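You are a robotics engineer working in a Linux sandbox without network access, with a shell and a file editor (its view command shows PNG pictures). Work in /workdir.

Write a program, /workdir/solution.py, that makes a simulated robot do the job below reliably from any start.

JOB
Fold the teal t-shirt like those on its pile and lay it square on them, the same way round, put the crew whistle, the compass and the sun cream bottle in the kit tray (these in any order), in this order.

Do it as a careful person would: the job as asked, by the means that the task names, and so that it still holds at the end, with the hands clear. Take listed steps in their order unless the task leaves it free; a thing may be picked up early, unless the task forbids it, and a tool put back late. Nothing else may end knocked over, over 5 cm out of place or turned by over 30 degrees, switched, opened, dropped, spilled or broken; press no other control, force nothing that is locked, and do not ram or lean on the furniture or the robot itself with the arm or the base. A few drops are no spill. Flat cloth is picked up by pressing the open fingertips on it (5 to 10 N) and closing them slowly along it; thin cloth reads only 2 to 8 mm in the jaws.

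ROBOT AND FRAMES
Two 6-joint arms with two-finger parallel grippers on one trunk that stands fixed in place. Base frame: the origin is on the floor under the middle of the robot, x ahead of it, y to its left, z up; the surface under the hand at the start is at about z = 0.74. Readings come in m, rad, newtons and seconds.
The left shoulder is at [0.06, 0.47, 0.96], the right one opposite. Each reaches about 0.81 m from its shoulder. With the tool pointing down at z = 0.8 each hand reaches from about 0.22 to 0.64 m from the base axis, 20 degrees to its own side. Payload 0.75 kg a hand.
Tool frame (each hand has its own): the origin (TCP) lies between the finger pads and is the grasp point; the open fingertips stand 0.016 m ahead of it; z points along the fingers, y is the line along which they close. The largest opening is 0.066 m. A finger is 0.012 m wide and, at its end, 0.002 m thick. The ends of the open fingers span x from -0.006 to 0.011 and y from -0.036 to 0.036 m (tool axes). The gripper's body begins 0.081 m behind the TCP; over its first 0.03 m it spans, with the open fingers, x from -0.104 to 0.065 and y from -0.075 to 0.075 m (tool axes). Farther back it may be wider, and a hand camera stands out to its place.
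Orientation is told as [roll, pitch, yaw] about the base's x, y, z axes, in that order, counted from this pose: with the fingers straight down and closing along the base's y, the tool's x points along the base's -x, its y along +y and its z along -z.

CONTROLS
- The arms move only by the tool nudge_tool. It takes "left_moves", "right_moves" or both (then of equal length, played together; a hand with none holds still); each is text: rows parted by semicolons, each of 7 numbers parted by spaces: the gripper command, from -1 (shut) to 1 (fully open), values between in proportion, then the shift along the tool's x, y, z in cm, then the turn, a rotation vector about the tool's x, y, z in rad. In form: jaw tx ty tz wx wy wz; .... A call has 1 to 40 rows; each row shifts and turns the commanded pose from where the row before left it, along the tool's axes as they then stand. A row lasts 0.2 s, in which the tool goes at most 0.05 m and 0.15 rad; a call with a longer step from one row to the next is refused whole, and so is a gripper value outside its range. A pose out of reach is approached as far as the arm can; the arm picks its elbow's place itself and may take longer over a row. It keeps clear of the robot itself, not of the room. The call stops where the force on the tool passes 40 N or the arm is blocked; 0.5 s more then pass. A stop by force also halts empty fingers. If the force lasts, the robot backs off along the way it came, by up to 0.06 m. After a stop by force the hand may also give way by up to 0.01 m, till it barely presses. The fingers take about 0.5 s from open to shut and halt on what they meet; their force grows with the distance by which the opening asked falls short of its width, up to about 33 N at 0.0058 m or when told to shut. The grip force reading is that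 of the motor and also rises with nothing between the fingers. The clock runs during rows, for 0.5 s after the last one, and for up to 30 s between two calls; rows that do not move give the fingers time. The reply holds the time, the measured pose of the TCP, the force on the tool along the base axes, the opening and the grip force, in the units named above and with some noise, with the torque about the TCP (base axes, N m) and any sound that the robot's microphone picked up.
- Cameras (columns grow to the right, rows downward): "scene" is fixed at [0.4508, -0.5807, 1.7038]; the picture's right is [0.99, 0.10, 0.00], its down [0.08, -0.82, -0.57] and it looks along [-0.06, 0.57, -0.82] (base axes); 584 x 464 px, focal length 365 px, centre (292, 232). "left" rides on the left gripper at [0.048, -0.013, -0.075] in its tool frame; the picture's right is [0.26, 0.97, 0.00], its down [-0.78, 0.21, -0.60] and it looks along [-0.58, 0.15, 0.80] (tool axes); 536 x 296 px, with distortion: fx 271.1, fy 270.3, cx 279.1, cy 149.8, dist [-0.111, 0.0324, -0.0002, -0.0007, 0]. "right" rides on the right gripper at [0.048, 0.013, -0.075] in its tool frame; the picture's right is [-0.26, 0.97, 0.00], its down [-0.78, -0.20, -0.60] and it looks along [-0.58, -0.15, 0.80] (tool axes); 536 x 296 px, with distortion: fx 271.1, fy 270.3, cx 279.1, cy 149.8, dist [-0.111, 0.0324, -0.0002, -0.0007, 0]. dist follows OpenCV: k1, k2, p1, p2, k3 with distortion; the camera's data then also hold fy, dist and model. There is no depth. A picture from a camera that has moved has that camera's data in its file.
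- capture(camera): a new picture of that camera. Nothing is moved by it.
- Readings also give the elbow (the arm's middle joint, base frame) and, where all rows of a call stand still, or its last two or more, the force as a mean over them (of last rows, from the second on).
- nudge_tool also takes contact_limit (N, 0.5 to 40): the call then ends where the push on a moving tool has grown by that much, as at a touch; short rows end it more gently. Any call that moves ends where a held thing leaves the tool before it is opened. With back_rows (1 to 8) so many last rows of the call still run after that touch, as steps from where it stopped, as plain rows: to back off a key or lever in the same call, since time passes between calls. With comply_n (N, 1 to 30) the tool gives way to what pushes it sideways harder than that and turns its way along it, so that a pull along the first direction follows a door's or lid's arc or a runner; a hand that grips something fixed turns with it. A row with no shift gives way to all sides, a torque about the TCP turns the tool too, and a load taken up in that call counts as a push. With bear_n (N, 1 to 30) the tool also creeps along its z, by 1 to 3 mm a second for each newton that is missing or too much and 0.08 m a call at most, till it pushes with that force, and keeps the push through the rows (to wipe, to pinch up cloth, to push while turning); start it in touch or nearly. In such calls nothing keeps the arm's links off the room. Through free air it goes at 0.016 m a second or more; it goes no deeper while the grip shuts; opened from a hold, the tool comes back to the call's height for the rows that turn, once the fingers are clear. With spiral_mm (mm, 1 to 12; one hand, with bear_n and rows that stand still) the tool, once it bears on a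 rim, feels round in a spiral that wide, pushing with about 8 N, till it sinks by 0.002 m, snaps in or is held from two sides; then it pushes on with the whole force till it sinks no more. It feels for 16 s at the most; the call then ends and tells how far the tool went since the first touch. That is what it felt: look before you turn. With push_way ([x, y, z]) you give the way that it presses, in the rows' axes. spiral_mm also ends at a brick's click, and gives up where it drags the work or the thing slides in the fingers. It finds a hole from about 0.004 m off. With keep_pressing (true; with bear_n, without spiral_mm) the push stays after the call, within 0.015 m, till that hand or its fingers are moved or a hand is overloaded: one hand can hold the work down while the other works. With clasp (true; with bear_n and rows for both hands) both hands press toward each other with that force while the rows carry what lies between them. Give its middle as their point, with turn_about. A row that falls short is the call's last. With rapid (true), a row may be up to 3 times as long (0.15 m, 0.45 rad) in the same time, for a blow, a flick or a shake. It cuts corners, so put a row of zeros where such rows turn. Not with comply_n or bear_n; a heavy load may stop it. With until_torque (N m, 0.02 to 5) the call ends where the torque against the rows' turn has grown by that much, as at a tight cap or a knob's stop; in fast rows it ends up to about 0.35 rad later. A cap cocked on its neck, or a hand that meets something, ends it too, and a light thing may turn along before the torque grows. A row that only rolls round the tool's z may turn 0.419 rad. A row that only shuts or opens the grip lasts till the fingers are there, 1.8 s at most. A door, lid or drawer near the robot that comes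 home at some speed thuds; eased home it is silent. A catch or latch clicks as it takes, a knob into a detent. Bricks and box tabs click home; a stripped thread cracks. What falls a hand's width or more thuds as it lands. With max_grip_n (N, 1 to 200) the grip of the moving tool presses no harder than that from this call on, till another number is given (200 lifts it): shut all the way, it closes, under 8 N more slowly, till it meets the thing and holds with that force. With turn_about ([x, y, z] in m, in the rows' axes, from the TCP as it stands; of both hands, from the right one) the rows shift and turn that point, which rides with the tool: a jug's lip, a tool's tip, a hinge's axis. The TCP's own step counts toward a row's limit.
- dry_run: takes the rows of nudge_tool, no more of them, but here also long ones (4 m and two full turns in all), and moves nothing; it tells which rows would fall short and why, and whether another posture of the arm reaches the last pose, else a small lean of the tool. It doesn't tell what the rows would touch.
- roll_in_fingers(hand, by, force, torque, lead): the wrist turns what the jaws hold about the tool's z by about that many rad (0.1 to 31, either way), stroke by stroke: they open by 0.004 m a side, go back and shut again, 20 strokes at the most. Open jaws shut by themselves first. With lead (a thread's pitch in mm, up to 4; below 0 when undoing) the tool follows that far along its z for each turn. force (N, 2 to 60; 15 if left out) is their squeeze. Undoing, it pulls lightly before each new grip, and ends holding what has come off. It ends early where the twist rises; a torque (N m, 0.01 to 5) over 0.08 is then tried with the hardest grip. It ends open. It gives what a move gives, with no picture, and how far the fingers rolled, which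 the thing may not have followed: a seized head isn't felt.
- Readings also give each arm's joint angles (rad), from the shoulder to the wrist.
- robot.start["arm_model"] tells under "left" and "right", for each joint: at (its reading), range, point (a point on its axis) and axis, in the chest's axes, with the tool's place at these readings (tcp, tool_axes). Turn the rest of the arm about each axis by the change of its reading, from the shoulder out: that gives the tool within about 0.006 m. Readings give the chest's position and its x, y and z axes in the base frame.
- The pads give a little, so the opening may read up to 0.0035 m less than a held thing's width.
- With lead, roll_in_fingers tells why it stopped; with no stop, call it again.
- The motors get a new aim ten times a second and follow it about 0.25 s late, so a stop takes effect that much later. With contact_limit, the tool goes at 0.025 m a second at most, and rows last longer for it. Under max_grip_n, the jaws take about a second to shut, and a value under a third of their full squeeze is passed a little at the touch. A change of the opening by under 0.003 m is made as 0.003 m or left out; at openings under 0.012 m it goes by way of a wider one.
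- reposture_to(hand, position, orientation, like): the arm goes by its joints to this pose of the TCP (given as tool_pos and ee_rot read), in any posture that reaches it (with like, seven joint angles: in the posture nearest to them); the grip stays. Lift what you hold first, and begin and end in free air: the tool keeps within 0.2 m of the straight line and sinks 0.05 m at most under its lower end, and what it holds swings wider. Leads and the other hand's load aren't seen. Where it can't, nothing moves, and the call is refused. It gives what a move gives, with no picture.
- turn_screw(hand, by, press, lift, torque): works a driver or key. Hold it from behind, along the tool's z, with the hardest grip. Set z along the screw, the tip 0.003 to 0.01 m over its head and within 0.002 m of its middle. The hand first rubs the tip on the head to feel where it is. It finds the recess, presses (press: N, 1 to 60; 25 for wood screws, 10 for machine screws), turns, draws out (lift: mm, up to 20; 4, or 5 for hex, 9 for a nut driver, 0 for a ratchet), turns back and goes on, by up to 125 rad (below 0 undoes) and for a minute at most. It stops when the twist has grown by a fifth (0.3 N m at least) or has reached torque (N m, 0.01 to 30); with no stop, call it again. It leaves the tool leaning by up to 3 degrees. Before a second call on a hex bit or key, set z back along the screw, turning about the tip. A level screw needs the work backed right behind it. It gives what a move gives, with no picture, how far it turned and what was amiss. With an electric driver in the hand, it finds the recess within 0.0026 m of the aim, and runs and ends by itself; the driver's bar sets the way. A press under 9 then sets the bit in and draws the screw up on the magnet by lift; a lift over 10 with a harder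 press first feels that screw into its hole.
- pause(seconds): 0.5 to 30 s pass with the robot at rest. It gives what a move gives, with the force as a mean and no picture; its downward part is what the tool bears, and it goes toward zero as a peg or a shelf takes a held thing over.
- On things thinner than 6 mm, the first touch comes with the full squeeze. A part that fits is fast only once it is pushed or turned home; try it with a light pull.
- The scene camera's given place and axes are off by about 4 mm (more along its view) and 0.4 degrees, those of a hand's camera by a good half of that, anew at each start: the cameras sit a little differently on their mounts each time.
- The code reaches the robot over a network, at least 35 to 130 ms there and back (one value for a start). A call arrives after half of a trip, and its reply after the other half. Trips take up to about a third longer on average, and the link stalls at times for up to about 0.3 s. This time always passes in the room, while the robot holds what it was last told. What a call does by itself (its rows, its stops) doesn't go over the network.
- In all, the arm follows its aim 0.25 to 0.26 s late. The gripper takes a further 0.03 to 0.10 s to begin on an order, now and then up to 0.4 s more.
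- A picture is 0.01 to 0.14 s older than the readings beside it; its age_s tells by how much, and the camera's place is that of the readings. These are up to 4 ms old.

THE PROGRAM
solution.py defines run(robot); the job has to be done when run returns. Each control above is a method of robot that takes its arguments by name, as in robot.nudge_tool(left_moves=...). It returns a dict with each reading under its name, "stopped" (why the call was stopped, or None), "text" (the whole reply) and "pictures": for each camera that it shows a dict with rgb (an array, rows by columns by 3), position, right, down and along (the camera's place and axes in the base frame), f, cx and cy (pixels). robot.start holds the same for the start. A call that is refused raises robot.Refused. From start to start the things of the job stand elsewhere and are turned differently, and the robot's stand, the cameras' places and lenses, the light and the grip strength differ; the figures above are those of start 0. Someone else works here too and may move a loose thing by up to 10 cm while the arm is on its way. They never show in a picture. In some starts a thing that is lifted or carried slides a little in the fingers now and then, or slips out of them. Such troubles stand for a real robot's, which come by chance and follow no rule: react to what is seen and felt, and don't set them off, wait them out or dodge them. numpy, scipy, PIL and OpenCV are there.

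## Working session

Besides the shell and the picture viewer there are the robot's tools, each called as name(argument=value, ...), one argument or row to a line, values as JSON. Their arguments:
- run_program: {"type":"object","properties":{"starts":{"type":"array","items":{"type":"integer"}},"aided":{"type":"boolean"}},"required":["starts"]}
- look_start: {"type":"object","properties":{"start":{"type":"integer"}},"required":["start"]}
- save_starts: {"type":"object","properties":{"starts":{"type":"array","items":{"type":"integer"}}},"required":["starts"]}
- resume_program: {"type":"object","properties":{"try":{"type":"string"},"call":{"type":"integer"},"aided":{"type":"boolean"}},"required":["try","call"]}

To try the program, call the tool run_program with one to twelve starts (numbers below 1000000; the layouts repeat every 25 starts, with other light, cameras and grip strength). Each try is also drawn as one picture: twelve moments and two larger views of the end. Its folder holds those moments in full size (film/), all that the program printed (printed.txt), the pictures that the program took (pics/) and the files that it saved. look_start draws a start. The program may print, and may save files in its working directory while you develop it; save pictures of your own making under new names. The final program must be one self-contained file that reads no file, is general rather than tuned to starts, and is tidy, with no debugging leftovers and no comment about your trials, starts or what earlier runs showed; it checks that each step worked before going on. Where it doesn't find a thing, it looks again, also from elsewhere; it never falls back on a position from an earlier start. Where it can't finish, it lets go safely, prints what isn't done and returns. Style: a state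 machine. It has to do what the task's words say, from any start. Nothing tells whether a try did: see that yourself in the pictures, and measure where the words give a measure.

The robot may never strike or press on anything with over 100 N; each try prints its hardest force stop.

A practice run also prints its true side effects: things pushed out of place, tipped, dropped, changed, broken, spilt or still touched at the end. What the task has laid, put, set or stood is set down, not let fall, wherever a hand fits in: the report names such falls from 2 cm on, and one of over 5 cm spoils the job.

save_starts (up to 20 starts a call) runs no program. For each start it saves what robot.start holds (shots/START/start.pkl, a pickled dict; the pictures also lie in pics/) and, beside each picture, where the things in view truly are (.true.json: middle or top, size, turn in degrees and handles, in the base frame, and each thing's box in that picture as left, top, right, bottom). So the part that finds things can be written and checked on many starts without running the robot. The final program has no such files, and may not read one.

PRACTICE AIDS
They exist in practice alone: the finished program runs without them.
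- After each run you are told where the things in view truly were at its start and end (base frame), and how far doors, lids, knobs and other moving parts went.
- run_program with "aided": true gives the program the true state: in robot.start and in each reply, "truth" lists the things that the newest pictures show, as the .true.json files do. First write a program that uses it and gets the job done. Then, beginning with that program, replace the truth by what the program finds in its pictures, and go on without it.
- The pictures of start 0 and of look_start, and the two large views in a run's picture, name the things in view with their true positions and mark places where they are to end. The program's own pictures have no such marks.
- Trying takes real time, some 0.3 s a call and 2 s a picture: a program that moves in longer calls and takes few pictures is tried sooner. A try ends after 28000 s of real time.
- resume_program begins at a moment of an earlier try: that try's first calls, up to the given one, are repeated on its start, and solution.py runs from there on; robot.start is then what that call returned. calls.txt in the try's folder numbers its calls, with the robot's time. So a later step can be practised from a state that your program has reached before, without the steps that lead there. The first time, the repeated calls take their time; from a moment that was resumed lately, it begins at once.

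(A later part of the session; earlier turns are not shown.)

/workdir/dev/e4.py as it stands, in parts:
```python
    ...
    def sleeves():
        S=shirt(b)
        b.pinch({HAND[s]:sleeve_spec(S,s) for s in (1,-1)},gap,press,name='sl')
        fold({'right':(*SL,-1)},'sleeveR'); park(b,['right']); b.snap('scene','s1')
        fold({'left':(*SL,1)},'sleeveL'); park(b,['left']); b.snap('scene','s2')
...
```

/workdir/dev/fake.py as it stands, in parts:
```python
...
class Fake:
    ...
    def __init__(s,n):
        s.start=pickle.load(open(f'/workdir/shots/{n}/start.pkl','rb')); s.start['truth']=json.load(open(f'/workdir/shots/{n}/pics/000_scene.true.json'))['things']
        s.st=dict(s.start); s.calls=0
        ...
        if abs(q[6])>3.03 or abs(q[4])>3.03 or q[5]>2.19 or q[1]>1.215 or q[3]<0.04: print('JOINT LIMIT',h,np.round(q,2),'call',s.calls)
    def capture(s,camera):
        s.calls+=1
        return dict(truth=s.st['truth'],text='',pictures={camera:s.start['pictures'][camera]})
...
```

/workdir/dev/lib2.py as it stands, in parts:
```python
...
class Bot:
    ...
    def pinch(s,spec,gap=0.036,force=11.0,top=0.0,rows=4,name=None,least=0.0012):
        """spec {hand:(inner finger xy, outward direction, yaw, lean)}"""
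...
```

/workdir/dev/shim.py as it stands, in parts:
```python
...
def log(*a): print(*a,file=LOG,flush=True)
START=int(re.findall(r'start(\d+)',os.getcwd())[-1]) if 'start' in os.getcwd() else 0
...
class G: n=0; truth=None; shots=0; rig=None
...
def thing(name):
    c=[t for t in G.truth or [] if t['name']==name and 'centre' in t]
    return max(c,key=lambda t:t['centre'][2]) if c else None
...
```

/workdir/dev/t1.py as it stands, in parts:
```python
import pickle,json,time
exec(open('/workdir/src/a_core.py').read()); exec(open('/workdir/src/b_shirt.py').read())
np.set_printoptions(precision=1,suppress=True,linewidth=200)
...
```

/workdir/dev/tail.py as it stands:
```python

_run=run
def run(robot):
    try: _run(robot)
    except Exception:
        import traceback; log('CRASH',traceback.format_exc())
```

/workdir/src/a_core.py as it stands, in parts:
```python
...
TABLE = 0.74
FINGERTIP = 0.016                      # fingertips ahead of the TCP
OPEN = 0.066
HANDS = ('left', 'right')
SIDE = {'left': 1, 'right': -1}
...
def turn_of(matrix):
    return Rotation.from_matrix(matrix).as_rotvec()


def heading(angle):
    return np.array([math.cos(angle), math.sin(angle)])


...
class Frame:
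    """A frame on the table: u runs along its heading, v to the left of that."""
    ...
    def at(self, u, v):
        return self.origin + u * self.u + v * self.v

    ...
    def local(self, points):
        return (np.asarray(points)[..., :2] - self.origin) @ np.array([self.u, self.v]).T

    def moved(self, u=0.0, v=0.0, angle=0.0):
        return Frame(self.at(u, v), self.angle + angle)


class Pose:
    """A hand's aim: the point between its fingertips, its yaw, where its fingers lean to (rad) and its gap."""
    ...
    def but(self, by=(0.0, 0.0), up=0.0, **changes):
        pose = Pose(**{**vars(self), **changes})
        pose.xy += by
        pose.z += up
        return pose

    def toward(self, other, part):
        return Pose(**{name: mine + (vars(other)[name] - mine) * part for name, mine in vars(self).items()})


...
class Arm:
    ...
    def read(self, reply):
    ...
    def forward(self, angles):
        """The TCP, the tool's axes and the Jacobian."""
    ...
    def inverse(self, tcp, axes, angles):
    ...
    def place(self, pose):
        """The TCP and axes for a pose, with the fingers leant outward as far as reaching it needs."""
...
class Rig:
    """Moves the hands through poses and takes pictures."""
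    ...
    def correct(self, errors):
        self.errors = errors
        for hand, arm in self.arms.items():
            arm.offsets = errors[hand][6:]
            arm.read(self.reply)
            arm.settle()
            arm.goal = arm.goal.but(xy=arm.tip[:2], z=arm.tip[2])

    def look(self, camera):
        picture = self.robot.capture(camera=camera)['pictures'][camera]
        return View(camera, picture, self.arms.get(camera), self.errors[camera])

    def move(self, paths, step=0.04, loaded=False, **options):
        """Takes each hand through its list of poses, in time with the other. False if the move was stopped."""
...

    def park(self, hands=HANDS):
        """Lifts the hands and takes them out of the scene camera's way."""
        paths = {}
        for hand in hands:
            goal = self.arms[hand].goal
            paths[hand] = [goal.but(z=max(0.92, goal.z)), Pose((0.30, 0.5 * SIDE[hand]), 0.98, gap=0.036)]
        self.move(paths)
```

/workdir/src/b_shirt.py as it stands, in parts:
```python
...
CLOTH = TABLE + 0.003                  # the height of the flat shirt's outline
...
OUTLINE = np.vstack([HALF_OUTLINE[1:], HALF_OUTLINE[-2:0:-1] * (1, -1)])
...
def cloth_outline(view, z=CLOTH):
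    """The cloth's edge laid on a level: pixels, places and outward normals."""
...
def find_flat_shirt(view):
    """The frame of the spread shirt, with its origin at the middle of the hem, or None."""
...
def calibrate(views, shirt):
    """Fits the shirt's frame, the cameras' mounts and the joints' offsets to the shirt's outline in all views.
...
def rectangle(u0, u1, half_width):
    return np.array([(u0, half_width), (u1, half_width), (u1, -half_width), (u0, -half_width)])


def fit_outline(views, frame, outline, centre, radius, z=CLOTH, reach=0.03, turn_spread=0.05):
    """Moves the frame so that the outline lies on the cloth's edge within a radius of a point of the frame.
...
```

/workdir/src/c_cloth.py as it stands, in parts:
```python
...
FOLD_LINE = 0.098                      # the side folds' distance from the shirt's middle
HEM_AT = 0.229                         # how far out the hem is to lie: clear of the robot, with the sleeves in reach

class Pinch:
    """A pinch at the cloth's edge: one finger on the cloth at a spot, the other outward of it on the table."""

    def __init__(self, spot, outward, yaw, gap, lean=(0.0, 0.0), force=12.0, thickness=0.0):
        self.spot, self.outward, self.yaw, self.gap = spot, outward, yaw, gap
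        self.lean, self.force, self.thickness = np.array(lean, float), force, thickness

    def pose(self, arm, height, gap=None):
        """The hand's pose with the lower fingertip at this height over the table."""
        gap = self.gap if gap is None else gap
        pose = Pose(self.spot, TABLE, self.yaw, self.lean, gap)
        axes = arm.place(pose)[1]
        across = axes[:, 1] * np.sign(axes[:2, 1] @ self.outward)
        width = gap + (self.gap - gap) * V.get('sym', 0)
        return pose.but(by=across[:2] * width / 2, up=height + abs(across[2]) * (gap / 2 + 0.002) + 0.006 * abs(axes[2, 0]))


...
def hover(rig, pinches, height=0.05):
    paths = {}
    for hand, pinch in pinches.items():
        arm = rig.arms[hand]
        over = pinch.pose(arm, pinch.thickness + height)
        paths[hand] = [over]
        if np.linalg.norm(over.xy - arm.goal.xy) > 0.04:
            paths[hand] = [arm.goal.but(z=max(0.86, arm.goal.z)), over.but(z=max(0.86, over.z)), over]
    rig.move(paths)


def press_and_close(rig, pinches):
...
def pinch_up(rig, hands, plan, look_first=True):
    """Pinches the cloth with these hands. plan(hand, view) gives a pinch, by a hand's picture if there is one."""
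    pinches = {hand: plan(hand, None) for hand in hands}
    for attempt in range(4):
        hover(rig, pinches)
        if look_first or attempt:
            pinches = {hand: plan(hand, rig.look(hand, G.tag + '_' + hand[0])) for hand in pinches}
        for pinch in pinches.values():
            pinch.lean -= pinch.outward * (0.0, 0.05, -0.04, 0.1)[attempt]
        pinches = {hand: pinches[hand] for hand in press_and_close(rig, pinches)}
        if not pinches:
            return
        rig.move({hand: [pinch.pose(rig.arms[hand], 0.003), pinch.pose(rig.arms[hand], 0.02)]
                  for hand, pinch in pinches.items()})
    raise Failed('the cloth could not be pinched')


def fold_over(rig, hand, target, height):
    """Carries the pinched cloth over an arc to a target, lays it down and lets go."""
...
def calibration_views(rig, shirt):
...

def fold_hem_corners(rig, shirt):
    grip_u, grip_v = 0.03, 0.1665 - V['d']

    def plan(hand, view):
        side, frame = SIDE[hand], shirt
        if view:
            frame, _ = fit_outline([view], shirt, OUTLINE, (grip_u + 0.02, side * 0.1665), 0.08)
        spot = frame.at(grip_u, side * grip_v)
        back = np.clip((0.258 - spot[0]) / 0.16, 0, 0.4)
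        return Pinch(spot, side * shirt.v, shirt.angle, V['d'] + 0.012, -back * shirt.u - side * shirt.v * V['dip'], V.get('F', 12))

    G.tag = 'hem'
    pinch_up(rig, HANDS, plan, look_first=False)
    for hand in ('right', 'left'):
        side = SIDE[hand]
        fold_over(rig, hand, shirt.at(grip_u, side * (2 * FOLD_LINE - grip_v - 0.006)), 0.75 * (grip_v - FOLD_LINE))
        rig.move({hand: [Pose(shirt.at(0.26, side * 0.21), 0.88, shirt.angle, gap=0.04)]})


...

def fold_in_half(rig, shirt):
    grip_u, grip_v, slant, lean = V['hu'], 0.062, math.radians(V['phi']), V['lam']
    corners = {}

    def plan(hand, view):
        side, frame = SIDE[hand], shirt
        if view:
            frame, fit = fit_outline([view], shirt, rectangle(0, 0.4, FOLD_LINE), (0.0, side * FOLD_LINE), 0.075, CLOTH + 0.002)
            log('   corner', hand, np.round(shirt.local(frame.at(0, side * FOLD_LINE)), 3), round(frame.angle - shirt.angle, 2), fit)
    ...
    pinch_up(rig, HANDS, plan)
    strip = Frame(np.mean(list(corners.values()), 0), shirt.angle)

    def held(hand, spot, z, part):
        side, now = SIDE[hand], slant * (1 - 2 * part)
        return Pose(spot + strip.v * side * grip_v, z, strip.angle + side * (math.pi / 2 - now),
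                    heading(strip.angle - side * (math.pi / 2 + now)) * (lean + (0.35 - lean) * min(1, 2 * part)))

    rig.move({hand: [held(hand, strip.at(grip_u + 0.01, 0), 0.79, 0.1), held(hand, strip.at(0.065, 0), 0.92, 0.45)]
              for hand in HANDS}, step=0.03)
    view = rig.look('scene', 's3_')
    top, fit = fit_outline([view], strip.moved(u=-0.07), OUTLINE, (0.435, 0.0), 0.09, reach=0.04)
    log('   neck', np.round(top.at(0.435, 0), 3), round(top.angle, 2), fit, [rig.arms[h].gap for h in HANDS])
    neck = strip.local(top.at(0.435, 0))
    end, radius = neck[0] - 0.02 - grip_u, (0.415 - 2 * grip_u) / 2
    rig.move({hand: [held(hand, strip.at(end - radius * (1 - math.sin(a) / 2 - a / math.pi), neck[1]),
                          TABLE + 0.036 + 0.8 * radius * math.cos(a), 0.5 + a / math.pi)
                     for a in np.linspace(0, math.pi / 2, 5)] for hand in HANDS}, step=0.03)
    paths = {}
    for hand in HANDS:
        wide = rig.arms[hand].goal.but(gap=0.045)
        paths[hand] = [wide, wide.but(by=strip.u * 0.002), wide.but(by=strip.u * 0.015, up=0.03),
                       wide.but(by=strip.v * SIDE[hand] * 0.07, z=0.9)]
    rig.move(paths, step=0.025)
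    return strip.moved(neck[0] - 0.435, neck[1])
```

View /workdir/dev/t.png

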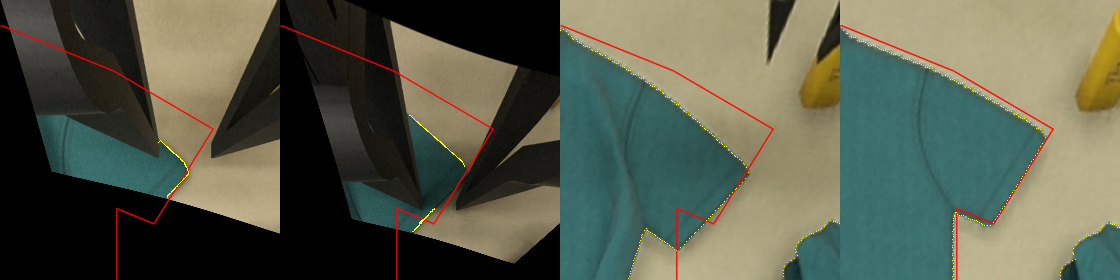

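```bash
cd /workdir; python - <<'EOF'
p='src/a_core.py'; s=open(p).read()
s=s.replace('''    def park(self, hands=HANDS):''','''    def clears_body(self, hand, pose):
        """Whether the controller would take the hand straight to the pose."""
        arm = self.arms[hand]
        tcp, axes = arm.forward(arm.inverse(*arm.place(pose), arm.angles) - arm.offsets)[:2]
        row = '%.3f %.3f %.3f %.3f %.4f %.4f %.4f' % (2 * pose.gap / OPEN - 1, *(100 * (tcp - arm.told_tcp) @ arm.told_axes),
                                                      *turn_of(arm.told_axes.T @ axes))
        return 'body' not in self.robot.dry_run(**{hand + '_moves': row})['text']

    def look_down(self, hand, xy, z, yaw=None):
        """A picture from a hand's camera at this height right above a place, which then shows clear of the fingers."""
        arm = self.arms[hand]
        yaw = arm.side * math.pi / 2 if yaw is None else yaw
        pose = Pose(xy, z - 0.09, yaw, -0.36 * heading(yaw), OPEN)
        pose = pose.but(by=-(arm.place(pose)[1] @ (0.048, -0.013 * arm.side, -0.075 - FINGERTIP))[:2])
        self.move({hand: [arm.goal.but(z=max(0.92, arm.goal.z)), pose]})
        return self.look(hand)

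    def park(self, hands=HANDS):''')
open(p,'w').write(s)
p='src/c_cloth.py'; s=open(p).read()
s=s.replace("HEM_AT = 0.229 ","HEM_AT = 0.238 ")
s=s.replace('''def __init__(self, spot, outward, yaw, gap, lean=(0.0, 0.0), force=12.0, thickness=0.0):''','''def __init__(self, spot, outward, yaw, gap, lean=(0.0, 0.0), force=12.0, thickness=0.0):''')
s=s.replace('''        width = gap + (self.gap - gap) * V.get('sym', 0)
        return pose.but(by=across[:2] * width / 2,''','''        return pose.but(by=across[:2] * gap / 2,''')
s=s.replace('''        for pinch in pinches.values():
            pinch.lean -= pinch.outward * (0.0, 0.05, -0.04, 0.1)[attempt]
''','''        for hand, pinch in pinches.items():
            pinch.lean -= pinch.outward * (0.0, 0.04, -0.03, 0.07)[attempt]
            sideways = pinch.outward[::-1] * (1, -1)
            for _ in range(6 * (pinch.spot[0] < 0.3)):
                if rig.clears_body(hand, pinch.pose(rig.arms[hand], -0.008).but(by=(-0.005, 0.0))):
                    break
                pinch.lean -= 0.06 * sideways * np.sign(sideways[0])
                log('   more lean', hand, pinch.lean)
''')
a=s.index('def fold_hem_corners'); b=s.index('def fold_in_half')
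s=s[:a]+'''SLEEVE_GRIP = np.array([0.305, 0.2145])


def sleeve_pinch(shirt, hand, view, swung=0.0):
    """The pinch at a cuff; the sleeve may have swung about the neck toward the hem."""
    side = SIDE[hand]
    frame = shirt.moved(0.44, side * 0.05, side * swung).moved(-0.44, -side * 0.05)
    if view:
        frame, fit = fit_outline([view], frame, OUTLINE, (0.305, side * 0.23), 0.09, turn_spread=0.15)
        log('   sleeve', hand, np.round(shirt.local(frame.at(*SLEEVE_GRIP * (1, side))), 3), round(frame.angle - shirt.angle, 2), fit)
    return Pinch(frame.at(*SLEEVE_GRIP * (1, side)), side * shirt.v, shirt.angle, 0.036, -side * shirt.v * 0.02, 9.0)


def draw_out(rig, shirt):
    """Draws the flat shirt away from the robot by its sleeves."""
    G.tag = 'draw'
    pinch_up(rig, HANDS, lambda hand, view: sleeve_pinch(shirt, hand, view), look_first=False)
    drawn = shirt.moved(u=HEM_AT - shirt.origin[0])
    paths = {}
    for hand in HANDS:
        held = rig.arms[hand].goal.but(z=TABLE + 0.008)
        far = held.but(xy=drawn.at(*(SLEEVE_GRIP + (0.008, 0.004)) * (1, SIDE[hand])))
        wide = far.but(gap=0.05, by=-drawn.u * 0.005)
        paths[hand] = [held, far, wide, wide.but(up=0.002), wide.but(by=SIDE[hand] * drawn.v * 0.01, z=0.87)]
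    rig.move(paths, step=0.02)
    rig.move({hand: [Pose(drawn.at(0.10, SIDE[hand] * 0.12), 0.88, drawn.angle + SIDE[hand] * 1.0, gap=OPEN)] for hand in HANDS})
    drawn, fit = fit_outline([rig.look(hand, 'drawn_' + hand[0]) for hand in HANDS], drawn, OUTLINE, (0.0, 0.0), 0.25)
    log('   drawn', drawn.origin, drawn.angle, fit)
    return drawn


def fold_hem_corners(rig, shirt, look_first):
    grip_u, grip_v = 0.03, 0.1665 - 0.025

    def plan(hand, view):
        side, frame = SIDE[hand], shirt
        if view:
            frame, fit = fit_outline([view], shirt, OUTLINE, (grip_u + 0.02, side * 0.1665), 0.08)
            log('   hem', hand, np.round(shirt.local(frame.at(grip_u, side * grip_v)), 3), fit)
        return Pinch(frame.at(grip_u, side * grip_v), side * shirt.v, shirt.angle, 0.037, -side * shirt.v * 0.02)

    G.tag = 'hem'
    pinch_up(rig, HANDS, plan, look_first)
    for hand in ('right', 'left'):
        side = SIDE[hand]
        fold_over(rig, hand, shirt.at(grip_u, side * (2 * FOLD_LINE - grip_v - 0.004)), 0.75 * (grip_v - FOLD_LINE))
        rig.move({hand: [Pose(shirt.at(0.24, side * 0.2), 0.87, shirt.angle, gap=0.04)]})


def fold_sleeves(rig, shirt):
    G.tag = 'slv'
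    pinch_up(rig, HANDS, lambda hand, view: sleeve_pinch(shirt, hand, view, swung=0.21))
    grip_u, grip_v = SLEEVE_GRIP
    for hand in ('right', 'left'):
        side = SIDE[hand]
        fold_over(rig, hand, shirt.at(grip_u - 0.005, side * (2 * FOLD_LINE - grip_v - 0.004)), 0.75 * (grip_v - FOLD_LINE))
        rig.move({hand: [Pose(shirt.at(0.16, side * 0.24), 0.9, shirt.angle + side * 0.6, gap=0.04)]})


'''+s[b:]
s=s.replace("held(hand, strip.at(0.065, 0), 0.92, 0.45)]","held(hand, strip.at(0.03, 0), 0.87, 0.35),\n                     held(hand, strip.at(0.25 - strip.origin[0], 0), 0.92, 0.45)]")
s=s.replace("strip.moved(u=-0.07), OUTLINE","strip.moved(u=0.127 - strip.origin[0]), OUTLINE")
s=s.replace('''        return Pose(spot + strip.v * side * grip_v, z, strip.angle + side * (math.pi / 2 - now),
                    heading(strip.angle - side * (math.pi / 2 + now)) * (lean + (0.35 - lean) * min(1, 2 * part)))''','''        if part > 0.5: now *= V['mirror']
        return Pose(spot + strip.v * side * grip_v, z, strip.angle + side * (math.pi / 2 - now),
                    heading(strip.angle - side * (math.pi / 2 + now)) * (lean + (0.35 - lean) * min(1, 2 * part))
                    - strip.u * V['back'] * max(0, 2 * part - 1))''')
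s=s.replace('''        wide = rig.arms[hand].goal.but(gap=0.045)
        paths[hand] = [wide, wide.but(by=strip.u * 0.002), wide.but(by=strip.u * 0.015, up=0.03),
                       wide.but(by=strip.v * SIDE[hand] * 0.07, z=0.9)]''','''        wide = rig.arms[hand].goal.but(gap=V['rgap'])
        swept = wide.but(by=strip.u * V['sweep'], up=V['sup'])
        paths[hand] = [wide, wide.but(by=strip.u * 0.002), swept, swept.but(by=strip.v * SIDE[hand] * 0.02, up=0.04),
                       swept.but(by=strip.v * SIDE[hand] * 0.1 - strip.u * 0.04, z=0.92)]''')
s+='''
PILE_TOP = TABLE + 0.042
PILE_LENGTH, PILE_WIDTH = 0.229, 0.189


def side_of(view, frame, direction, low, high, z):
    """How far out along a direction of the frame the cloth's edge lies, between two corners of a window."""
    _, places, normals = cloth_outline(view, z)
    points, facing = frame.local(places), normals @ np.array([frame.u, frame.v]).T @ direction
    inside = (facing > 0.8) & (points > low).all(1) & (points < high).all(1)
    return np.median(points[inside] @ direction) if inside.sum() > 8 else np.nan


def measure_packet(rig, shirt):
    """The half-folded shirt's frame, with its origin in the middle of the fold, its length and its width."""
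    view = rig.look_down('right', shirt.at(0.325, 0), 1.13)
    z = TABLE + 0.012
    packet, fit = fit_outline([view], shirt.moved(u=0.215), rectangle(0, 0.4, FOLD_LINE), (0.05, 0.0), 0.16, z)
    near = side_of(view, packet, (-1, 0), (-0.03, -0.05), (0.03, 0.05), z)
    left = side_of(view, packet, (0, 1), (0.02, 0.06), (0.2, 0.13), z)
    right = side_of(view, packet, (0, -1), (0.02, -0.13), (0.2, -0.06), z)
    far = side_of(view, packet, (1, 0), (0.17, -0.025), (0.28, 0.025), CLOTH)
    log('   packet', packet.origin, round(packet.angle, 3), fit, np.round([near, left, right, far], 3))
    near, left, right, far = np.where(np.isnan([near, left, right, far]), (0, FOLD_LINE, FOLD_LINE, 0.22), (near, left, right, far))
    return packet.moved(-near, (left - right) / 2), far + near + 0.011, left + right


def lay_on_pile(rig, packet, length, pile):
    hand, arm, inset = 'right', rig.arms['right'], V['ti']
    G.tag = 'tr'
    pinch_up(rig, [hand], lambda hand, view: Pinch(packet.at(inset, 0), -packet.u, packet.angle - math.pi / 2, inset + 0.016,
                                                   packet.u * 0.05, 14.0, 0.02), look_first=False)
    slip = packet.local(arm.tip)[1]
    hang = length - V['loss']
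    held = arm.goal
    rig.move({hand: [held.but(z=0.78), held.but(z=TABLE + 0.8 * hang, by=packet.u * 0.04),
                     held.but(z=PILE_TOP + hang + 0.06, by=packet.u * 0.06 + (0, -0.04), lean=(0, 0))]}, step=0.03)
    far = pile.at(length / 2 + V['far'], -slip)
    above = arm.goal.but(xy=far, yaw=pile.angle + math.pi / 2)
    rig.move({hand: [above.toward(arm.goal, 0.5).but(x=0) if False else above.toward(arm.goal, 0.5), above]})
    rig.look('scene', 's5_')
    end = pile.at(length / 2 - hang, -slip)
    path = [above.but(z=PILE_TOP + hang + 0.005)]
    for part in np.linspace(0, 1, 6)[1:]:
        path.append(above.but(xy=far + (end - far) * part, lean=pile.u * 0.3 * part,
                              z=PILE_TOP + 0.018 + (hang - 0.013) * (1 - part) + 0.02 * math.sin(math.pi * part)))
    rig.move({hand: path}, step=0.02)
    log('   laid', slip, pile.local(arm.tip), arm.gap)
    wide = arm.goal.but(gap=0.035)
    rig.move({hand: [wide.but(up=0.001), wide.but(up=0.002), wide.but(by=-pile.u * 0.015, up=0.006),
                     wide.but(by=-pile.u * 0.012, up=0.1)]}, step=0.03)

'''
s=s.replace("above.toward(arm.goal, 0.5).but(x=0) if False else ","")
open(p,'w').write(s)
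EOF
cat > dev/e13.py <<'EOF'
B=dict(phi=40,lam=0.45,hu=0.028,hdip=0.02,mirror=1,back=0,rgap=0.025,sweep=0.045,sup=0.0,ti=0.04,loss=0.03,far=0.01)
VARIANTS={1:dict(),5:dict(back=0.4),9:dict(back=0.4,mirror=0,ti=0.034),19:dict(mirror=0,sup=-0.006),18:dict(sup=-0.006,ti=0.034),20:dict(back=0.4,sup=-0.006,rgap=0.015),10:dict(back=0.6,rgap=0.035),7:dict(sup=0.006,ti=0.034)}
V=dict(B,**VARIANTS.get(START,{}))
def run(robot):
    rig=Rig(robot); rig.park(); view=rig.look('scene','s0_'); shirt=find_flat_shirt(view); log(V); t=thing('folded teal t-shirt')
    shirt=calibrate([view],shirt)[0]
    shirt,errors,fit=calibrate([view]+calibration_views(rig,shirt),shirt); rig.correct(errors); log(shirt.origin,shirt.angle,fit)
    true=Frame(t['centre'][:2],math.radians(t['yaw']+90))
    v=rig.look_down('right',true.origin,1.16)
    pile,fit=fit_outline([v],true,rectangle(-0.1145,0.3,0.0945),(-0.04,0),0.14,PILE_TOP-0.008); log('   pile',true.local(pile.origin),pile.angle-true.angle,fit)
    pickle.dump(vars(pile),open('pile.pkl','wb'))
    try:
        near=shirt.origin[0]<0.21
        if near: shirt=draw_out(rig,shirt)
        fold_hem_corners(rig,shirt,near)
        fold_sleeves(rig,shirt); rig.look('scene','s2_')
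        shirt=fold_in_half(rig,shirt)
        rig.move({'left':[Pose((0.40,0.36),0.95,math.pi/2,gap=OPEN)]})
        packet,length,width=measure_packet(rig,shirt); log('   size',length,width); rig.look('scene','s4_')
        lay_on_pile(rig,packet,length,pile)
        rig.look_down('right',true.origin,1.16)
        rig.move({'left':[Pose((0.40,0.3),0.95,-math.pi/2,gap=OPEN),Pose((true.origin[0],-0.04),0.84,-math.pi/2,(0,-0.6),gap=OPEN)]}); rig.look('left','side')
    except Failed as e: log('FAILED',e)
    rig.park(); rig.look('scene','s6_'); t=thing('teal t-shirt')
    log('RESULT',np.round(true.local(t['centre']),3),'neck',np.round(true.local(t['neck']),3),np.round(true.local(t['corners']),3).tolist(),t['top_z'])
EOF
cat >> dev/fake.py <<'EOF'
EOF
python - <<'EOF'
p='/workdir/dev/fake.py'; s=open(p).read()
if 'dry_run' not in s: s=s.replace("    def capture(s","    def dry_run(s,**k): return {'text':'ok'}\n    def capture(s")
open(p,'w').write(s)
EOF
cat src/a_core.py src/b_shirt.py src/c_cloth.py dev/shim.py dev/e13.py dev/tail.py > solution.py; for n in 5 10; do python dev/fake.py $n;  grep -A12 CRASH /tmp/fake_start$n/log.txt; done; tail -22 /tmp/fake_start5/log.txt | cut -c1-140
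```

```text
time 130.4 calls 80
time 152.79999999999998 calls 93
   size 0.231 0.196
     s4_2 c62 [[0.229, -0.117, 0.742], [0.23, 0.216, 0.742], [0.576, 0.302, 0.743], [0.576, -0.203, 0.743]] [0.664, 0.05, 0.742] 0.748
hover      c63 t=91/3 r [0.346 0.037 0.783] e=[ -8.  -7. -29.] tilt=2 F=[-0.  0.  0.] gap=0.056001 
press_and_ c64 t=92/3 r [0.355 0.045 0.78 ] e=[ 1. -0.  1.] tilt=3 F=[-0.  0.  0.] gap=0.056001 
press_and_ c65 t=94/3 r [0.353 0.046 0.733] e=[-1.  1.  0.] tilt=3 F=[-0.  0.  0.] gap=0.056001 
press_and_ c66 t=94/3 r [0.353 0.045 0.721] e=[-1.  0. -1.] tilt=3 F=[-0.  0.  0.] gap=0.056001 
press_and_ c67 t=95/3 r [0.353 0.045 0.71 ] e=[-1.  0. -1.] tilt=4 F=[-0.  0.  0.] gap=0.056001 
press_and_ c68 t=96/3 r [0.352 0.045 0.698] e=[-2. -0. -1.] tilt=4 F=[-0.  0.  0.] gap=0.056001 
press_and_ c69 t=97/3 r [0.384 0.043 0.696] e=[ 2. -1.  0.] tilt=9 F=[-0.  0.  0.] gap=0.004 
PINCH tr {'r': 0.004}
lay_on_pil c70 t=101/3 r [0.442 0.001 1.074] e=[-0. -4. 31.] tilt=27 F=[-0.  0.  0.] gap=0.004 
lay_on_pil c71 t=107/3 r [ 0.48  -0.312  1.038] e=[-1.  1. -5.] tilt=2 F=[-0.  0.  0.] gap=0.004 
     s5_0 c72 [[0.229, -0.117, 0.742], [0.23, 0.216, 0.742], [0.576, 0.302, 0.743], [0.576, -0.203, 0.743]] [0.664, 0.05, 0.742] 0.748
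lay_on_pil c73 t=111/3 r [ 0.264 -0.28   0.79 ] e=[ -9.   0. -10.] tilt=15 F=[-0.  0.  0.] gap=0.004 
   laid -0.0014798194690828937 [-0.0946  0.0002] 0.004
lay_on_pil c74 t=113/3 r [ 0.266 -0.273  0.914] e=[ 6.  5. 14.] tilt=18 F=[-0.  0.  0.] gap=0.035013 
look_down  c75 t=119/3 r [ 0.346 -0.307  1.061] e=[ 2.  1. -9.] tilt=19 F=[-0.  0.  0.] gap=0.066 
run        c77 t=126/3 l [ 0.356 -0.047  0.837] e=[-1. -7. -3.] tilt=35 F=[-0. -0. -1.] gap=0.066 
park       c79 t=130/3 l [0.301 0.505 0.995] e=[ 1.  5. 15.] tilt=2 F=[-0. -0. -1.] gap=0.036003 
park       c79 t=130/3 r [ 0.297 -0.503  0.982] e=[-3. -3.  2.] tilt=1 F=[-0.  0.  0.] gap=0.036003 
     s6_0 c80 [[0.229, -0.117, 0.742], [0.23, 0.216, 0.742], [0.576, 0.302, 0.743], [0.576, -0.203, 0.743]] [0.664, 0.05, 0.742] 0.748
RESULT [0.049 0.357] neck [0.249 0.389] [[-0.154, 0.156], [0.202, 0.125], [0.123, 0.624], [-0.205, 0.485]] 0.748
```

run_program(
  starts=[1,5,9,19,18,20,10,7],
  aided=true,
)

```text
start 1: the program ran to its end; ended at 132 s after 78 calls; force stops 0; side effects: none; picture: runs/016_start1/film.png
truly, at the start (base frame, m): teal t-shirt middle [0.461, 0.05, 0.742], its own corners (two of the hem, then the upper outer ends) [[0.23, -0.117, 0.742], [0.23, 0.216, 0.742], [0.576, 0.302, 0.743], [0.576, -0.202, 0.743]], the middle of its top edge [0.664, 0.05, 0.742], 100% lying open; crew whistle middle [0.236, 0.548, 0.75], turned -21.0 degrees; kit tray top [0.318, 0.34, 0.744], turned -88.0 degrees; compass middle [0.388, 0.487, 0.749], turned 152.0 degrees; sun cream bottle middle [0.611, -0.25, 0.783], turned -87.0 degrees; kit tray middle [0.318, 0.34, 0.757], turned -88.0 degrees; folded teal t-shirt middle [0.338, -0.302, 0.771], turned -91.0 degrees; folded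 teal t-shirt middle [0.336, -0.3, 0.75], turned -94.0 degrees
truly, at the end (base frame, m): teal t-shirt middle [0.344, -0.315, 0.801], its own corners (two of the hem, then the upper outer ends) [[0.46, -0.265, 0.79], [0.403, -0.4, 0.772], [0.393, -0.29, 0.79], [0.366, -0.326, 0.796]], the middle of its top edge [0.426, -0.325, 0.783], 25% lying open; crew whistle middle [0.236, 0.548, 0.75], turned -21.0 degrees; kit tray top [0.318, 0.34, 0.744], turned -88.0 degrees; compass middle [0.388, 0.487, 0.749], turned 152.0 degrees; sun cream bottle middle [0.611, -0.25, 0.783], turned -87.0 degrees; kit tray middle [0.318, 0.34, 0.757], turned -88.0 degrees; folded teal t-shirt middle [0.337, -0.302, 0.771], turned -91.0 degrees; folded teal t-shirt middle [0.336, -0.3, 0.75], turned -94.0 degrees

start 5: the program ran to its end; ended at 133 s after 76 calls; force stops 0; side effects: none; picture: runs/016_start5/film.png
truly, at the start (base frame, m): teal t-shirt middle [0.461, 0.05, 0.742], its own corners (two of the hem, then the upper outer ends) [[0.229, -0.117, 0.742], [0.23, 0.216, 0.742], [0.576, 0.302, 0.743], [0.576, -0.203, 0.743]], the middle of its top edge [0.664, 0.05, 0.742], 100% lying open; crew whistle middle [0.578, 0.361, 0.75], turned -48.0 degrees; kit tray top [0.316, 0.346, 0.744], turned -89.0 degrees; compass middle [0.392, 0.502, 0.749], turned 116.0 degrees; sun cream bottle middle [0.645, -0.343, 0.783], turned -10.0 degrees; kit tray middle [0.316, 0.346, 0.757], turned -89.0 degrees; folded teal t-shirt middle [0.357, -0.295, 0.771], turned -99.0 degrees; folded teal t-shirt middle [0.355, -0.297, 0.75], turned -101.0 degrees
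truly, at the end (base frame, m): teal t-shirt middle [0.355, -0.304, 0.799], its own corners (two of the hem, then the upper outer ends) [[0.45, -0.23, 0.784], [0.431, -0.395, 0.789], [0.402, -0.27, 0.802], [0.392, -0.364, 0.8]], the middle of its top edge [0.438, -0.314, 0.783], 27% lying open; crew whistle middle [0.578, 0.361, 0.75], turned -48.0 degrees; kit tray top [0.316, 0.346, 0.744], turned -89.0 degrees; compass middle [0.392, 0.502, 0.749], turned 116.0 degrees; sun cream bottle middle [0.645, -0.343, 0.783], turned -10.0 degrees; kit tray middle [0.316, 0.346, 0.757], turned -89.0 degrees; folded teal t-shirt middle [0.357, -0.295, 0.771], turned -99.0 degrees; folded teal t-shirt middle [0.355, -0.297, 0.75], turned -101.0 degrees

start 9: the program ran to its end; ended at 134 s after 77 calls; force stops 0; side effects: none; picture: runs/016_start9/film.png
truly, at the start (base frame, m): teal t-shirt middle [0.461, 0.05, 0.742], its own corners (two of the hem, then the upper outer ends) [[0.229, -0.117, 0.742], [0.23, 0.216, 0.742], [0.576, 0.302, 0.743], [0.576, -0.203, 0.743]], the middle of its top edge [0.664, 0.05, 0.742], 100% lying open; crew whistle middle [0.267, 0.516, 0.75], turned -11.0 degrees; kit tray top [0.363, 0.368, 0.744], turned -123.0 degrees; compass middle [0.333, 0.638, 0.749], turned 39.0 degrees; sun cream bottle middle [0.577, -0.355, 0.783], turned 83.0 degrees; kit tray middle [0.363, 0.368, 0.757], turned -123.0 degrees; folded teal t-shirt middle [0.352, -0.295, 0.771], turned -100.0 degrees; folded teal t-shirt middle [0.35, -0.296, 0.75], turned -103.0 degrees
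truly, at the end (base frame, m): teal t-shirt middle [0.363, -0.305, 0.802], its own corners (two of the hem, then the upper outer ends) [[0.465, -0.235, 0.785], [0.406, -0.377, 0.79], [0.392, -0.281, 0.804], [0.406, -0.368, 0.804]], the middle of its top edge [0.446, -0.327, 0.783], 24% lying open; crew whistle middle [0.267, 0.516, 0.75], turned -11.0 degrees; kit tray top [0.363, 0.368, 0.744], turned -123.0 degrees; compass middle [0.333, 0.638, 0.749], turned 39.0 degrees; sun cream bottle middle [0.577, -0.355, 0.783], turned 83.0 degrees; kit tray middle [0.363, 0.368, 0.757], turned -123.0 degrees; folded teal t-shirt middle [0.352, -0.295, 0.771], turned -100.0 degrees; folded teal t-shirt middle [0.35, -0.296, 0.75], turned -103.0 degrees

start 19: the program ran to its end; ended at 128 s after 74 calls; force stops 0; side effects: none; picture: runs/016_start19/film.png
truly, at the start (base frame, m): teal t-shirt middle [0.461, 0.05, 0.742], its own corners (two of the hem, then the upper outer ends) [[0.229, -0.117, 0.742], [0.23, 0.216, 0.742], [0.576, 0.302, 0.743], [0.576, -0.203, 0.743]], the middle of its top edge [0.664, 0.05, 0.742], 100% lying open; crew whistle middle [0.378, 0.521, 0.75], turned -171.0 degrees; kit tray top [0.339, 0.381, 0.744], turned -110.0 degrees; compass middle [0.302, 0.588, 0.749], turned -1.0 degrees; sun cream bottle middle [0.699, -0.309, 0.783], turned -34.0 degrees; kit tray middle [0.339, 0.381, 0.757], turned -110.0 degrees; folded teal t-shirt middle [0.402, -0.342, 0.771], turned -106.0 degrees; folded teal t-shirt middle [0.401, -0.339, 0.75], turned -109.0 degrees
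truly, at the end (base frame, m): teal t-shirt middle [0.408, -0.356, 0.798], its own corners (two of the hem, then the upper outer ends) [[0.523, -0.31, 0.782], [0.467, -0.457, 0.776], [0.455, -0.323, 0.797], [0.458, -0.368, 0.798]], the middle of its top edge [0.477, -0.432, 0.799], 28% lying open; crew whistle middle [0.378, 0.521, 0.75], turned -171.0 degrees; kit tray top [0.339, 0.381, 0.744], turned -110.0 degrees; compass middle [0.302, 0.588, 0.749], turned -1.0 degrees; sun cream bottle middle [0.699, -0.309, 0.783], turned -34.0 degrees; kit tray middle [0.339, 0.381, 0.757], turned -110.0 degrees; folded teal t-shirt middle [0.402, -0.342, 0.771], turned -106.0 degrees; folded teal t-shirt middle [0.401, -0.339, 0.75], turned -109.0 degrees

start 18: the program ran to its end; ended at 144 s after 83 calls; force stops 0; side effects: none; picture: runs/016_start18/film.png
truly, at the start (base frame, m): teal t-shirt middle [0.411, 0.0, 0.742], its own corners (two of the hem, then the upper outer ends) [[0.179, -0.167, 0.742], [0.18, 0.166, 0.742], [0.526, 0.252, 0.743], [0.526, -0.253, 0.743]], the middle of its top edge [0.614, 0.0, 0.742], 100% lying open; crew whistle middle [0.587, 0.302, 0.75], turned 105.0 degrees; compass middle [0.325, 0.589, 0.749], turned 21.0 degrees; sun cream bottle middle [0.534, -0.298, 0.783], turned -43.0 degrees; kit tray middle [0.313, 0.385, 0.757], turned -81.0 degrees
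truly, at the end (base frame, m): teal t-shirt middle [0.335, -0.386, 0.801], its own corners (two of the hem, then the upper outer ends) [[0.416, -0.312, 0.777], [0.412, -0.463, 0.783], [0.352, -0.366, 0.788], [0.396, -0.437, 0.798]], the middle of its top edge [0.411, -0.391, 0.785], 27% lying open; crew whistle middle [0.587, 0.302, 0.75], turned 105.0 degrees; kit tray top [0.313, 0.385, 0.744], turned -81.0 degrees; compass middle [0.325, 0.589, 0.749], turned 21.0 degrees; sun cream bottle middle [0.534, -0.298, 0.783], turned -43.0 degrees; folded teal t-shirt middle [0.305, -0.382, 0.771], turned -89.0 degrees; folded teal t-shirt middle [0.303, -0.38, 0.75], turned -92.0 degrees; kit tray middle [0.313, 0.385, 0.757], turned -81.0 degrees

start 20: the program ran to its end; ended at 136 s after 76 calls; force stops 0; side effects: none; picture: runs/016_start20/film.png
truly, at the start (base frame, m): teal t-shirt middle [0.461, -0.05, 0.742], its own corners (two of the hem, then the upper outer ends) [[0.229, -0.217, 0.742], [0.23, 0.116, 0.742], [0.576, 0.202, 0.743], [0.576, -0.303, 0.743]], the middle of its top edge [0.664, -0.05, 0.742], 100% lying open; crew whistle middle [0.281, 0.403, 0.75], turned 14.0 degrees; kit tray top [0.525, 0.41, 0.744], turned 168.0 degrees; compass middle [0.383, 0.48, 0.749], turned 83.0 degrees; sun cream bottle middle [0.638, -0.316, 0.783], turned 172.0 degrees; kit tray middle [0.525, 0.41, 0.757], turned 168.0 degrees
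truly, at the end (base frame, m): teal t-shirt middle [0.434, -0.45, 0.8], its own corners (two of the hem, then the upper outer ends) [[0.477, -0.42, 0.783], [0.495, -0.504, 0.783], [0.487, -0.402, 0.809], [0.484, -0.507, 0.801]], the middle of its top edge [0.528, -0.479, 0.78], 25% lying open; kit tray top [0.525, 0.41, 0.744], turned 168.0 degrees; compass middle [0.383, 0.48, 0.749], turned 83.0 degrees; sun cream bottle middle [0.638, -0.316, 0.783], turned 172.0 degrees; folded teal t-shirt middle [0.415, -0.439, 0.771], turned -93.0 degrees; folded teal t-shirt middle [0.414, -0.439, 0.75], turned -96.0 degrees; kit tray middle [0.525, 0.41, 0.757], turned 168.0 degrees

start 10: the program ran to its end; ended at 142 s after 82 calls; force stops 0; side effects: none; picture: runs/016_start10/film.png
truly, at the start (base frame, m): teal t-shirt middle [0.411, 0.05, 0.742], its own corners (two of the hem, then the upper outer ends) [[0.18, -0.117, 0.742], [0.18, 0.216, 0.742], [0.526, 0.302, 0.743], [0.526, -0.202, 0.743]], the middle of its top edge [0.614, 0.05, 0.742], 100% lying open; crew whistle middle [0.306, 0.505, 0.75], turned -61.0 degrees; kit tray top [0.274, 0.337, 0.744], turned -87.0 degrees; compass middle [0.448, 0.362, 0.749], turned -50.0 degrees; sun cream bottle middle [0.591, -0.23, 0.783], turned 27.0 degrees; kit tray middle [0.274, 0.337, 0.757], turned -87.0 degrees; folded teal t-shirt middle [0.314, -0.321, 0.771], turned -74.0 degrees; folded teal t-shirt middle [0.312, -0.313, 0.75], turned -76.0 degrees
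truly, at the end (base frame, m): teal t-shirt middle [0.331, -0.316, 0.801], its own corners (two of the hem, then the upper outer ends) [[0.352, -0.246, 0.799], [0.404, -0.37, 0.784], [0.471, -0.315, 0.773], [0.378, -0.329, 0.79]], the middle of its top edge [0.422, -0.33, 0.789], 27% lying open; crew whistle middle [0.306, 0.505, 0.75], turned -61.0 degrees; compass middle [0.448, 0.362, 0.749], turned -50.0 degrees; sun cream bottle middle [0.591, -0.23, 0.783], turned 27.0 degrees; folded teal t-shirt middle [0.314, -0.321, 0.771], turned -74.0 degrees; kit tray middle [0.274, 0.337, 0.757], turned -87.0 degrees; folded teal t-shirt middle [0.312, -0.313, 0.75], turned -76.0 degrees

start 7: the program ran to its end; ended at 132 s after 75 calls; force stops 0; side effects: none; picture: runs/016_start7/film.png
truly, at the start (base frame, m): teal t-shirt middle [0.461, 0.05, 0.742], its own corners (two of the hem, then the upper outer ends) [[0.229, -0.117, 0.742], [0.23, 0.216, 0.742], [0.576, 0.302, 0.743], [0.576, -0.203, 0.743]], the middle of its top edge [0.664, 0.05, 0.742], 100% lying open; crew whistle middle [0.577, 0.355, 0.75], turned -175.0 degrees; kit tray top [0.316, 0.36, 0.744], turned -91.0 degrees; compass middle [0.41, 0.532, 0.749], turned 24.0 degrees; sun cream bottle middle [0.609, -0.262, 0.783], turned -82.0 degrees; kit tray middle [0.316, 0.36, 0.757], turned -91.0 degrees; folded teal t-shirt middle [0.353, -0.32, 0.771], turned -83.0 degrees; folded teal t-shirt middle [0.353, -0.313, 0.75], turned -86.0 degrees
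truly, at the end (base frame, m): teal t-shirt middle [0.368, -0.324, 0.8], its own corners (two of the hem, then the upper outer ends) [[0.432, -0.266, 0.789], [0.451, -0.394, 0.783], [0.423, -0.324, 0.783], [0.41, -0.368, 0.794]], the middle of its top edge [0.467, -0.325, 0.782], 26% lying open; crew whistle middle [0.577, 0.355, 0.75], turned -175.0 degrees; kit tray top [0.316, 0.36, 0.744], turned -91.0 degrees; compass middle [0.41, 0.532, 0.749], turned 24.0 degrees; sun cream bottle middle [0.609, -0.262, 0.783], turned -82.0 degrees; kit tray middle [0.316, 0.36, 0.757], turned -91.0 degrees; folded teal t-shirt middle [0.353, -0.32, 0.771], turned -83.0 degrees; folded teal t-shirt middle [0.353, -0.313, 0.75], turned -86.0 degrees
```

```bash
cd /workdir; for s in 1 5 9 19 18 20 10 7; do echo "== $s"; grep -E "PINCH (half|tr|draw)|: 0.0[,}]|FAILED|CRASH|Error|pile |packet |size|more|drawn |laid|RESULT|!|force|blocked|left the" runs/016_start$s/log.txt | grep -v "^lay_\|^measure" | cut -c1-150 | uniq | head -16; done; python dev/grid.py 016 1,5,9,19,18,20,10,7 s2_0:0.2:0.72:-0.17:0.2:0.745,look_down_r1:0.28:0.62:-0.17:0.2:0.755,look_down_r2:0.17:0.58:-0.55:-0.15:0.81 0.0018
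```

```text
== 1
{'phi': 40, 'lam': 0.45, 'hu': 0.028, 'hdip': 0.02, 'mirror': 1, 'back': 0, 'rgap': 0.025, 'sweep': 0.045, 'sup': 0.0, 'ti': 0.04, 'loss': 0.03, 'far'
   pile [-0.001   0.0158] -0.010204828830463693 [0.196 0.164]
PINCH half {'l': 0.0055, 'r': 0.0053}
   packet [0.3444 0.07  ] 0.017 [0.32 0.08] [0.004 0.101 0.1   0.218]
   size 0.2325768502309895 0.20019807696477876
PINCH tr {'r': 0.0078}
   laid 0.007811711373238816 [-0.0878 -0.0063] 0.0046
RESULT [ 0.006 -0.013] neck [ 0.088 -0.021] [[0.073, -0.104], [0.118, 0.057], [-0.063, 0.067], [-0.089, -0.084]] 0.835
== 5
{'phi': 40, 'lam': 0.45, 'hu': 0.028, 'hdip': 0.02, 'mirror': 1, 'back': 0.4, 'rgap': 0.025, 'sweep': 0.045, 'sup': 0.0, 'ti': 0.04, 'loss': 0.03, 'fa
   pile [0.0104 0.005 ] -0.011054122483721673 [0.176 0.156]
PINCH half {'l': 0.0052, 'r': 0.0055}
   packet [0.3484 0.0442] 0.024 [0.276 0.124] [0.001 0.099 0.102 0.223]
   size 0.2344813087131885 0.20026358942983086
PINCH tr {'r': 0.006}
   laid 0.013492871977222827 [-0.0877 -0.0117] 0.0047
RESULT [-0.001 -0.009] neck [ 0.083 -0.006] [[0.089, -0.087], [0.085, 0.089], [-0.092, 0.072], [-0.09, -0.098]] 0.826
== 9
{'phi': 40, 'lam': 0.45, 'hu': 0.028, 'hdip': 0.02, 'mirror': 0, 'back': 0.4, 'rgap': 0.025, 'sweep': 0.045, 'sup': 0.0, 'ti': 0.034, 'loss': 0.03, 'f
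   pile [0.0011 0.0067] -0.02561927811542672 [0.192 0.164]
PINCH half {'l': 0.0035, 'r': 0.003}
   packet [0.3487 0.0611] -0.013 [0.36  0.096] [0.001 0.101 0.099 0.219]
   size 0.2311228696081619 0.20006303047633814
PINCH tr {'r': 0.0067}
   laid 0.010826334985960551 [-0.0855 -0.0109] 0.0034
RESULT [ 0.013 -0.008] neck [ 0.098 -0.015] [[0.116, -0.058], [0.101, 0.079], [-0.065, 0.081], [-0.079, -0.091]] 0.836
== 19
   pile [0.0048 0.0041] -0.023685768990875822 [0.18 0.16]
PINCH half {'l': 0.0035, 'r': 0.0035}
   packet [0.3506 0.0458] -0.03 [0.34  0.144] [0.001 0.099 0.099 0.215]
   size 0.22696980054863575 0.19815584343071935
PINCH tr {'r': 0.0059}
   laid 0.009704493142814435 [-0.0831 -0.0089] 0.0053
RESULT [ 0.01  -0.012] neck [ 0.097 -0.066] [[0.11, -0.092], [0.113, 0.076], [-0.073, 0.076], [-0.078, -0.1]] 0.831
== 18
   pile [0.0047 0.0101] -0.0167484430059248 [0.184 0.14 ]
PINCH draw {'l': 0.0023, 'r': 0.0023}
   drawn [0.2206 0.0035] -0.007614015526310457 [0.428 0.068]
PINCH half {'l': 0.0034, 'r': 0.0042}
   packet [ 0.3383 -0.0001] 0.017 [0.38  0.196] [0.001 0.102 0.101 0.224]
   size 0.23627043398543618 0.20210113567218693
PINCH tr {'r': 0.0078}
      ! right hand out of reach, approached as far as the arm can: row 19 (row 19: the arm would meet the robot's body; short by 0.013 m and 0.017 rad
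   laid 0.009444762482372897 [-0.0666 -0.0078] 0.0031
      ! right hand out of reach, approached as far as the arm can: row 1 (row 1: the arm would meet the robot's body; short by 0.031 m and 0.017 rad)
RESULT [ 0.03  -0.005] neck [ 0.106 -0.011] [[-0.055, -0.097], [0.114, -0.086], [0.116, 0.077], [-0.06, 0.078]] 0.835
== 20
   pile [0.0022 0.0064] -0.02770850287526537 [0.188 0.16 ]
PINCH half {'l': 0.0042, 'r': 0.0036}
   packet [ 0.337  -0.0495] -0.02 [0.14  0.216] [0.001 0.11  0.1   0.219]
   size 0.23099926776729926 0.2096803079437543
PINCH tr {'r': 0.0039}
   laid 0.011013557650927566 [-0.0866 -0.0111] 0.0036
RESULT [ 0.019 -0.01 ] neck [ 0.114 -0.034] [[0.118, -0.075], [0.136, 0.022], [-0.06, 0.077], [-0.078, -0.091]] 0.837
== 10
{'phi': 40, 'lam': 0.45, 'hu': 0.028, 'hdip': 0.02, 'mirror': 1, 'back': 0.6, 'rgap': 0.035, 'sweep': 0.045, 'sup': 0.0, 'ti': 0.04, 'loss': 0.03, 'fa
   pile [-0.0011  0.0093] -0.010149488881647073 [0.16  0.136]
PINCH draw {'l': 0.0024, 'r': 0.0025}
   drawn [0.2196 0.051 ] 0.009345903686906479 [0.416 0.08 ]
PINCH half {'l': 0.0051, 'r': 0.0035}
   packet [0.3481 0.0465] 0.04 [0.224 0.104] [0.001 0.102 0.103 0.225]
   size 0.2371123585530211 0.2046838276933614
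PINCH tr {'r': 0.0041}
      ! right hand out of reach, approached as far as the arm can: row 20 (row 20: the arm would meet the robot's body; short by 0.005 m and 0.0 rad)
   laid 0.00976655887053346 [-0.0862 -0.0107] 0.0039
      ! right hand out of reach, approached as far as the arm can: row 1 (row 1: the arm would meet the robot's body; short by 0.004 m and 0.017 rad)
RESULT [0.018 0.   ] neck [ 0.101 -0.038] [[0.01, -0.12], [0.153, -0.038], [0.096, 0.078], [-0.094, 0.07]] 0.836
== 7
   pile [0.0037 0.0064] -0.031583856521475065 [0.196 0.16 ]
PINCH half {'l': 0.0036, 'r': 0.0036}
   packet [0.3319 0.0485] -0.022 [0.332 0.124] [0.001 0.095 0.097 0.223]
   size 0.234269507497461 0.19284211570827248
PINCH tr {'r': 0.0067}
   laid 0.009877717203406609 [-0.0874 -0.0095] 0.0058
RESULT [ 0.014 -0.006] neck [ 0.113 -0.019] [[-0.057, -0.078], [0.095, -0.098], [0.127, 0.071], [-0.089, 0.064]] 0.841
```

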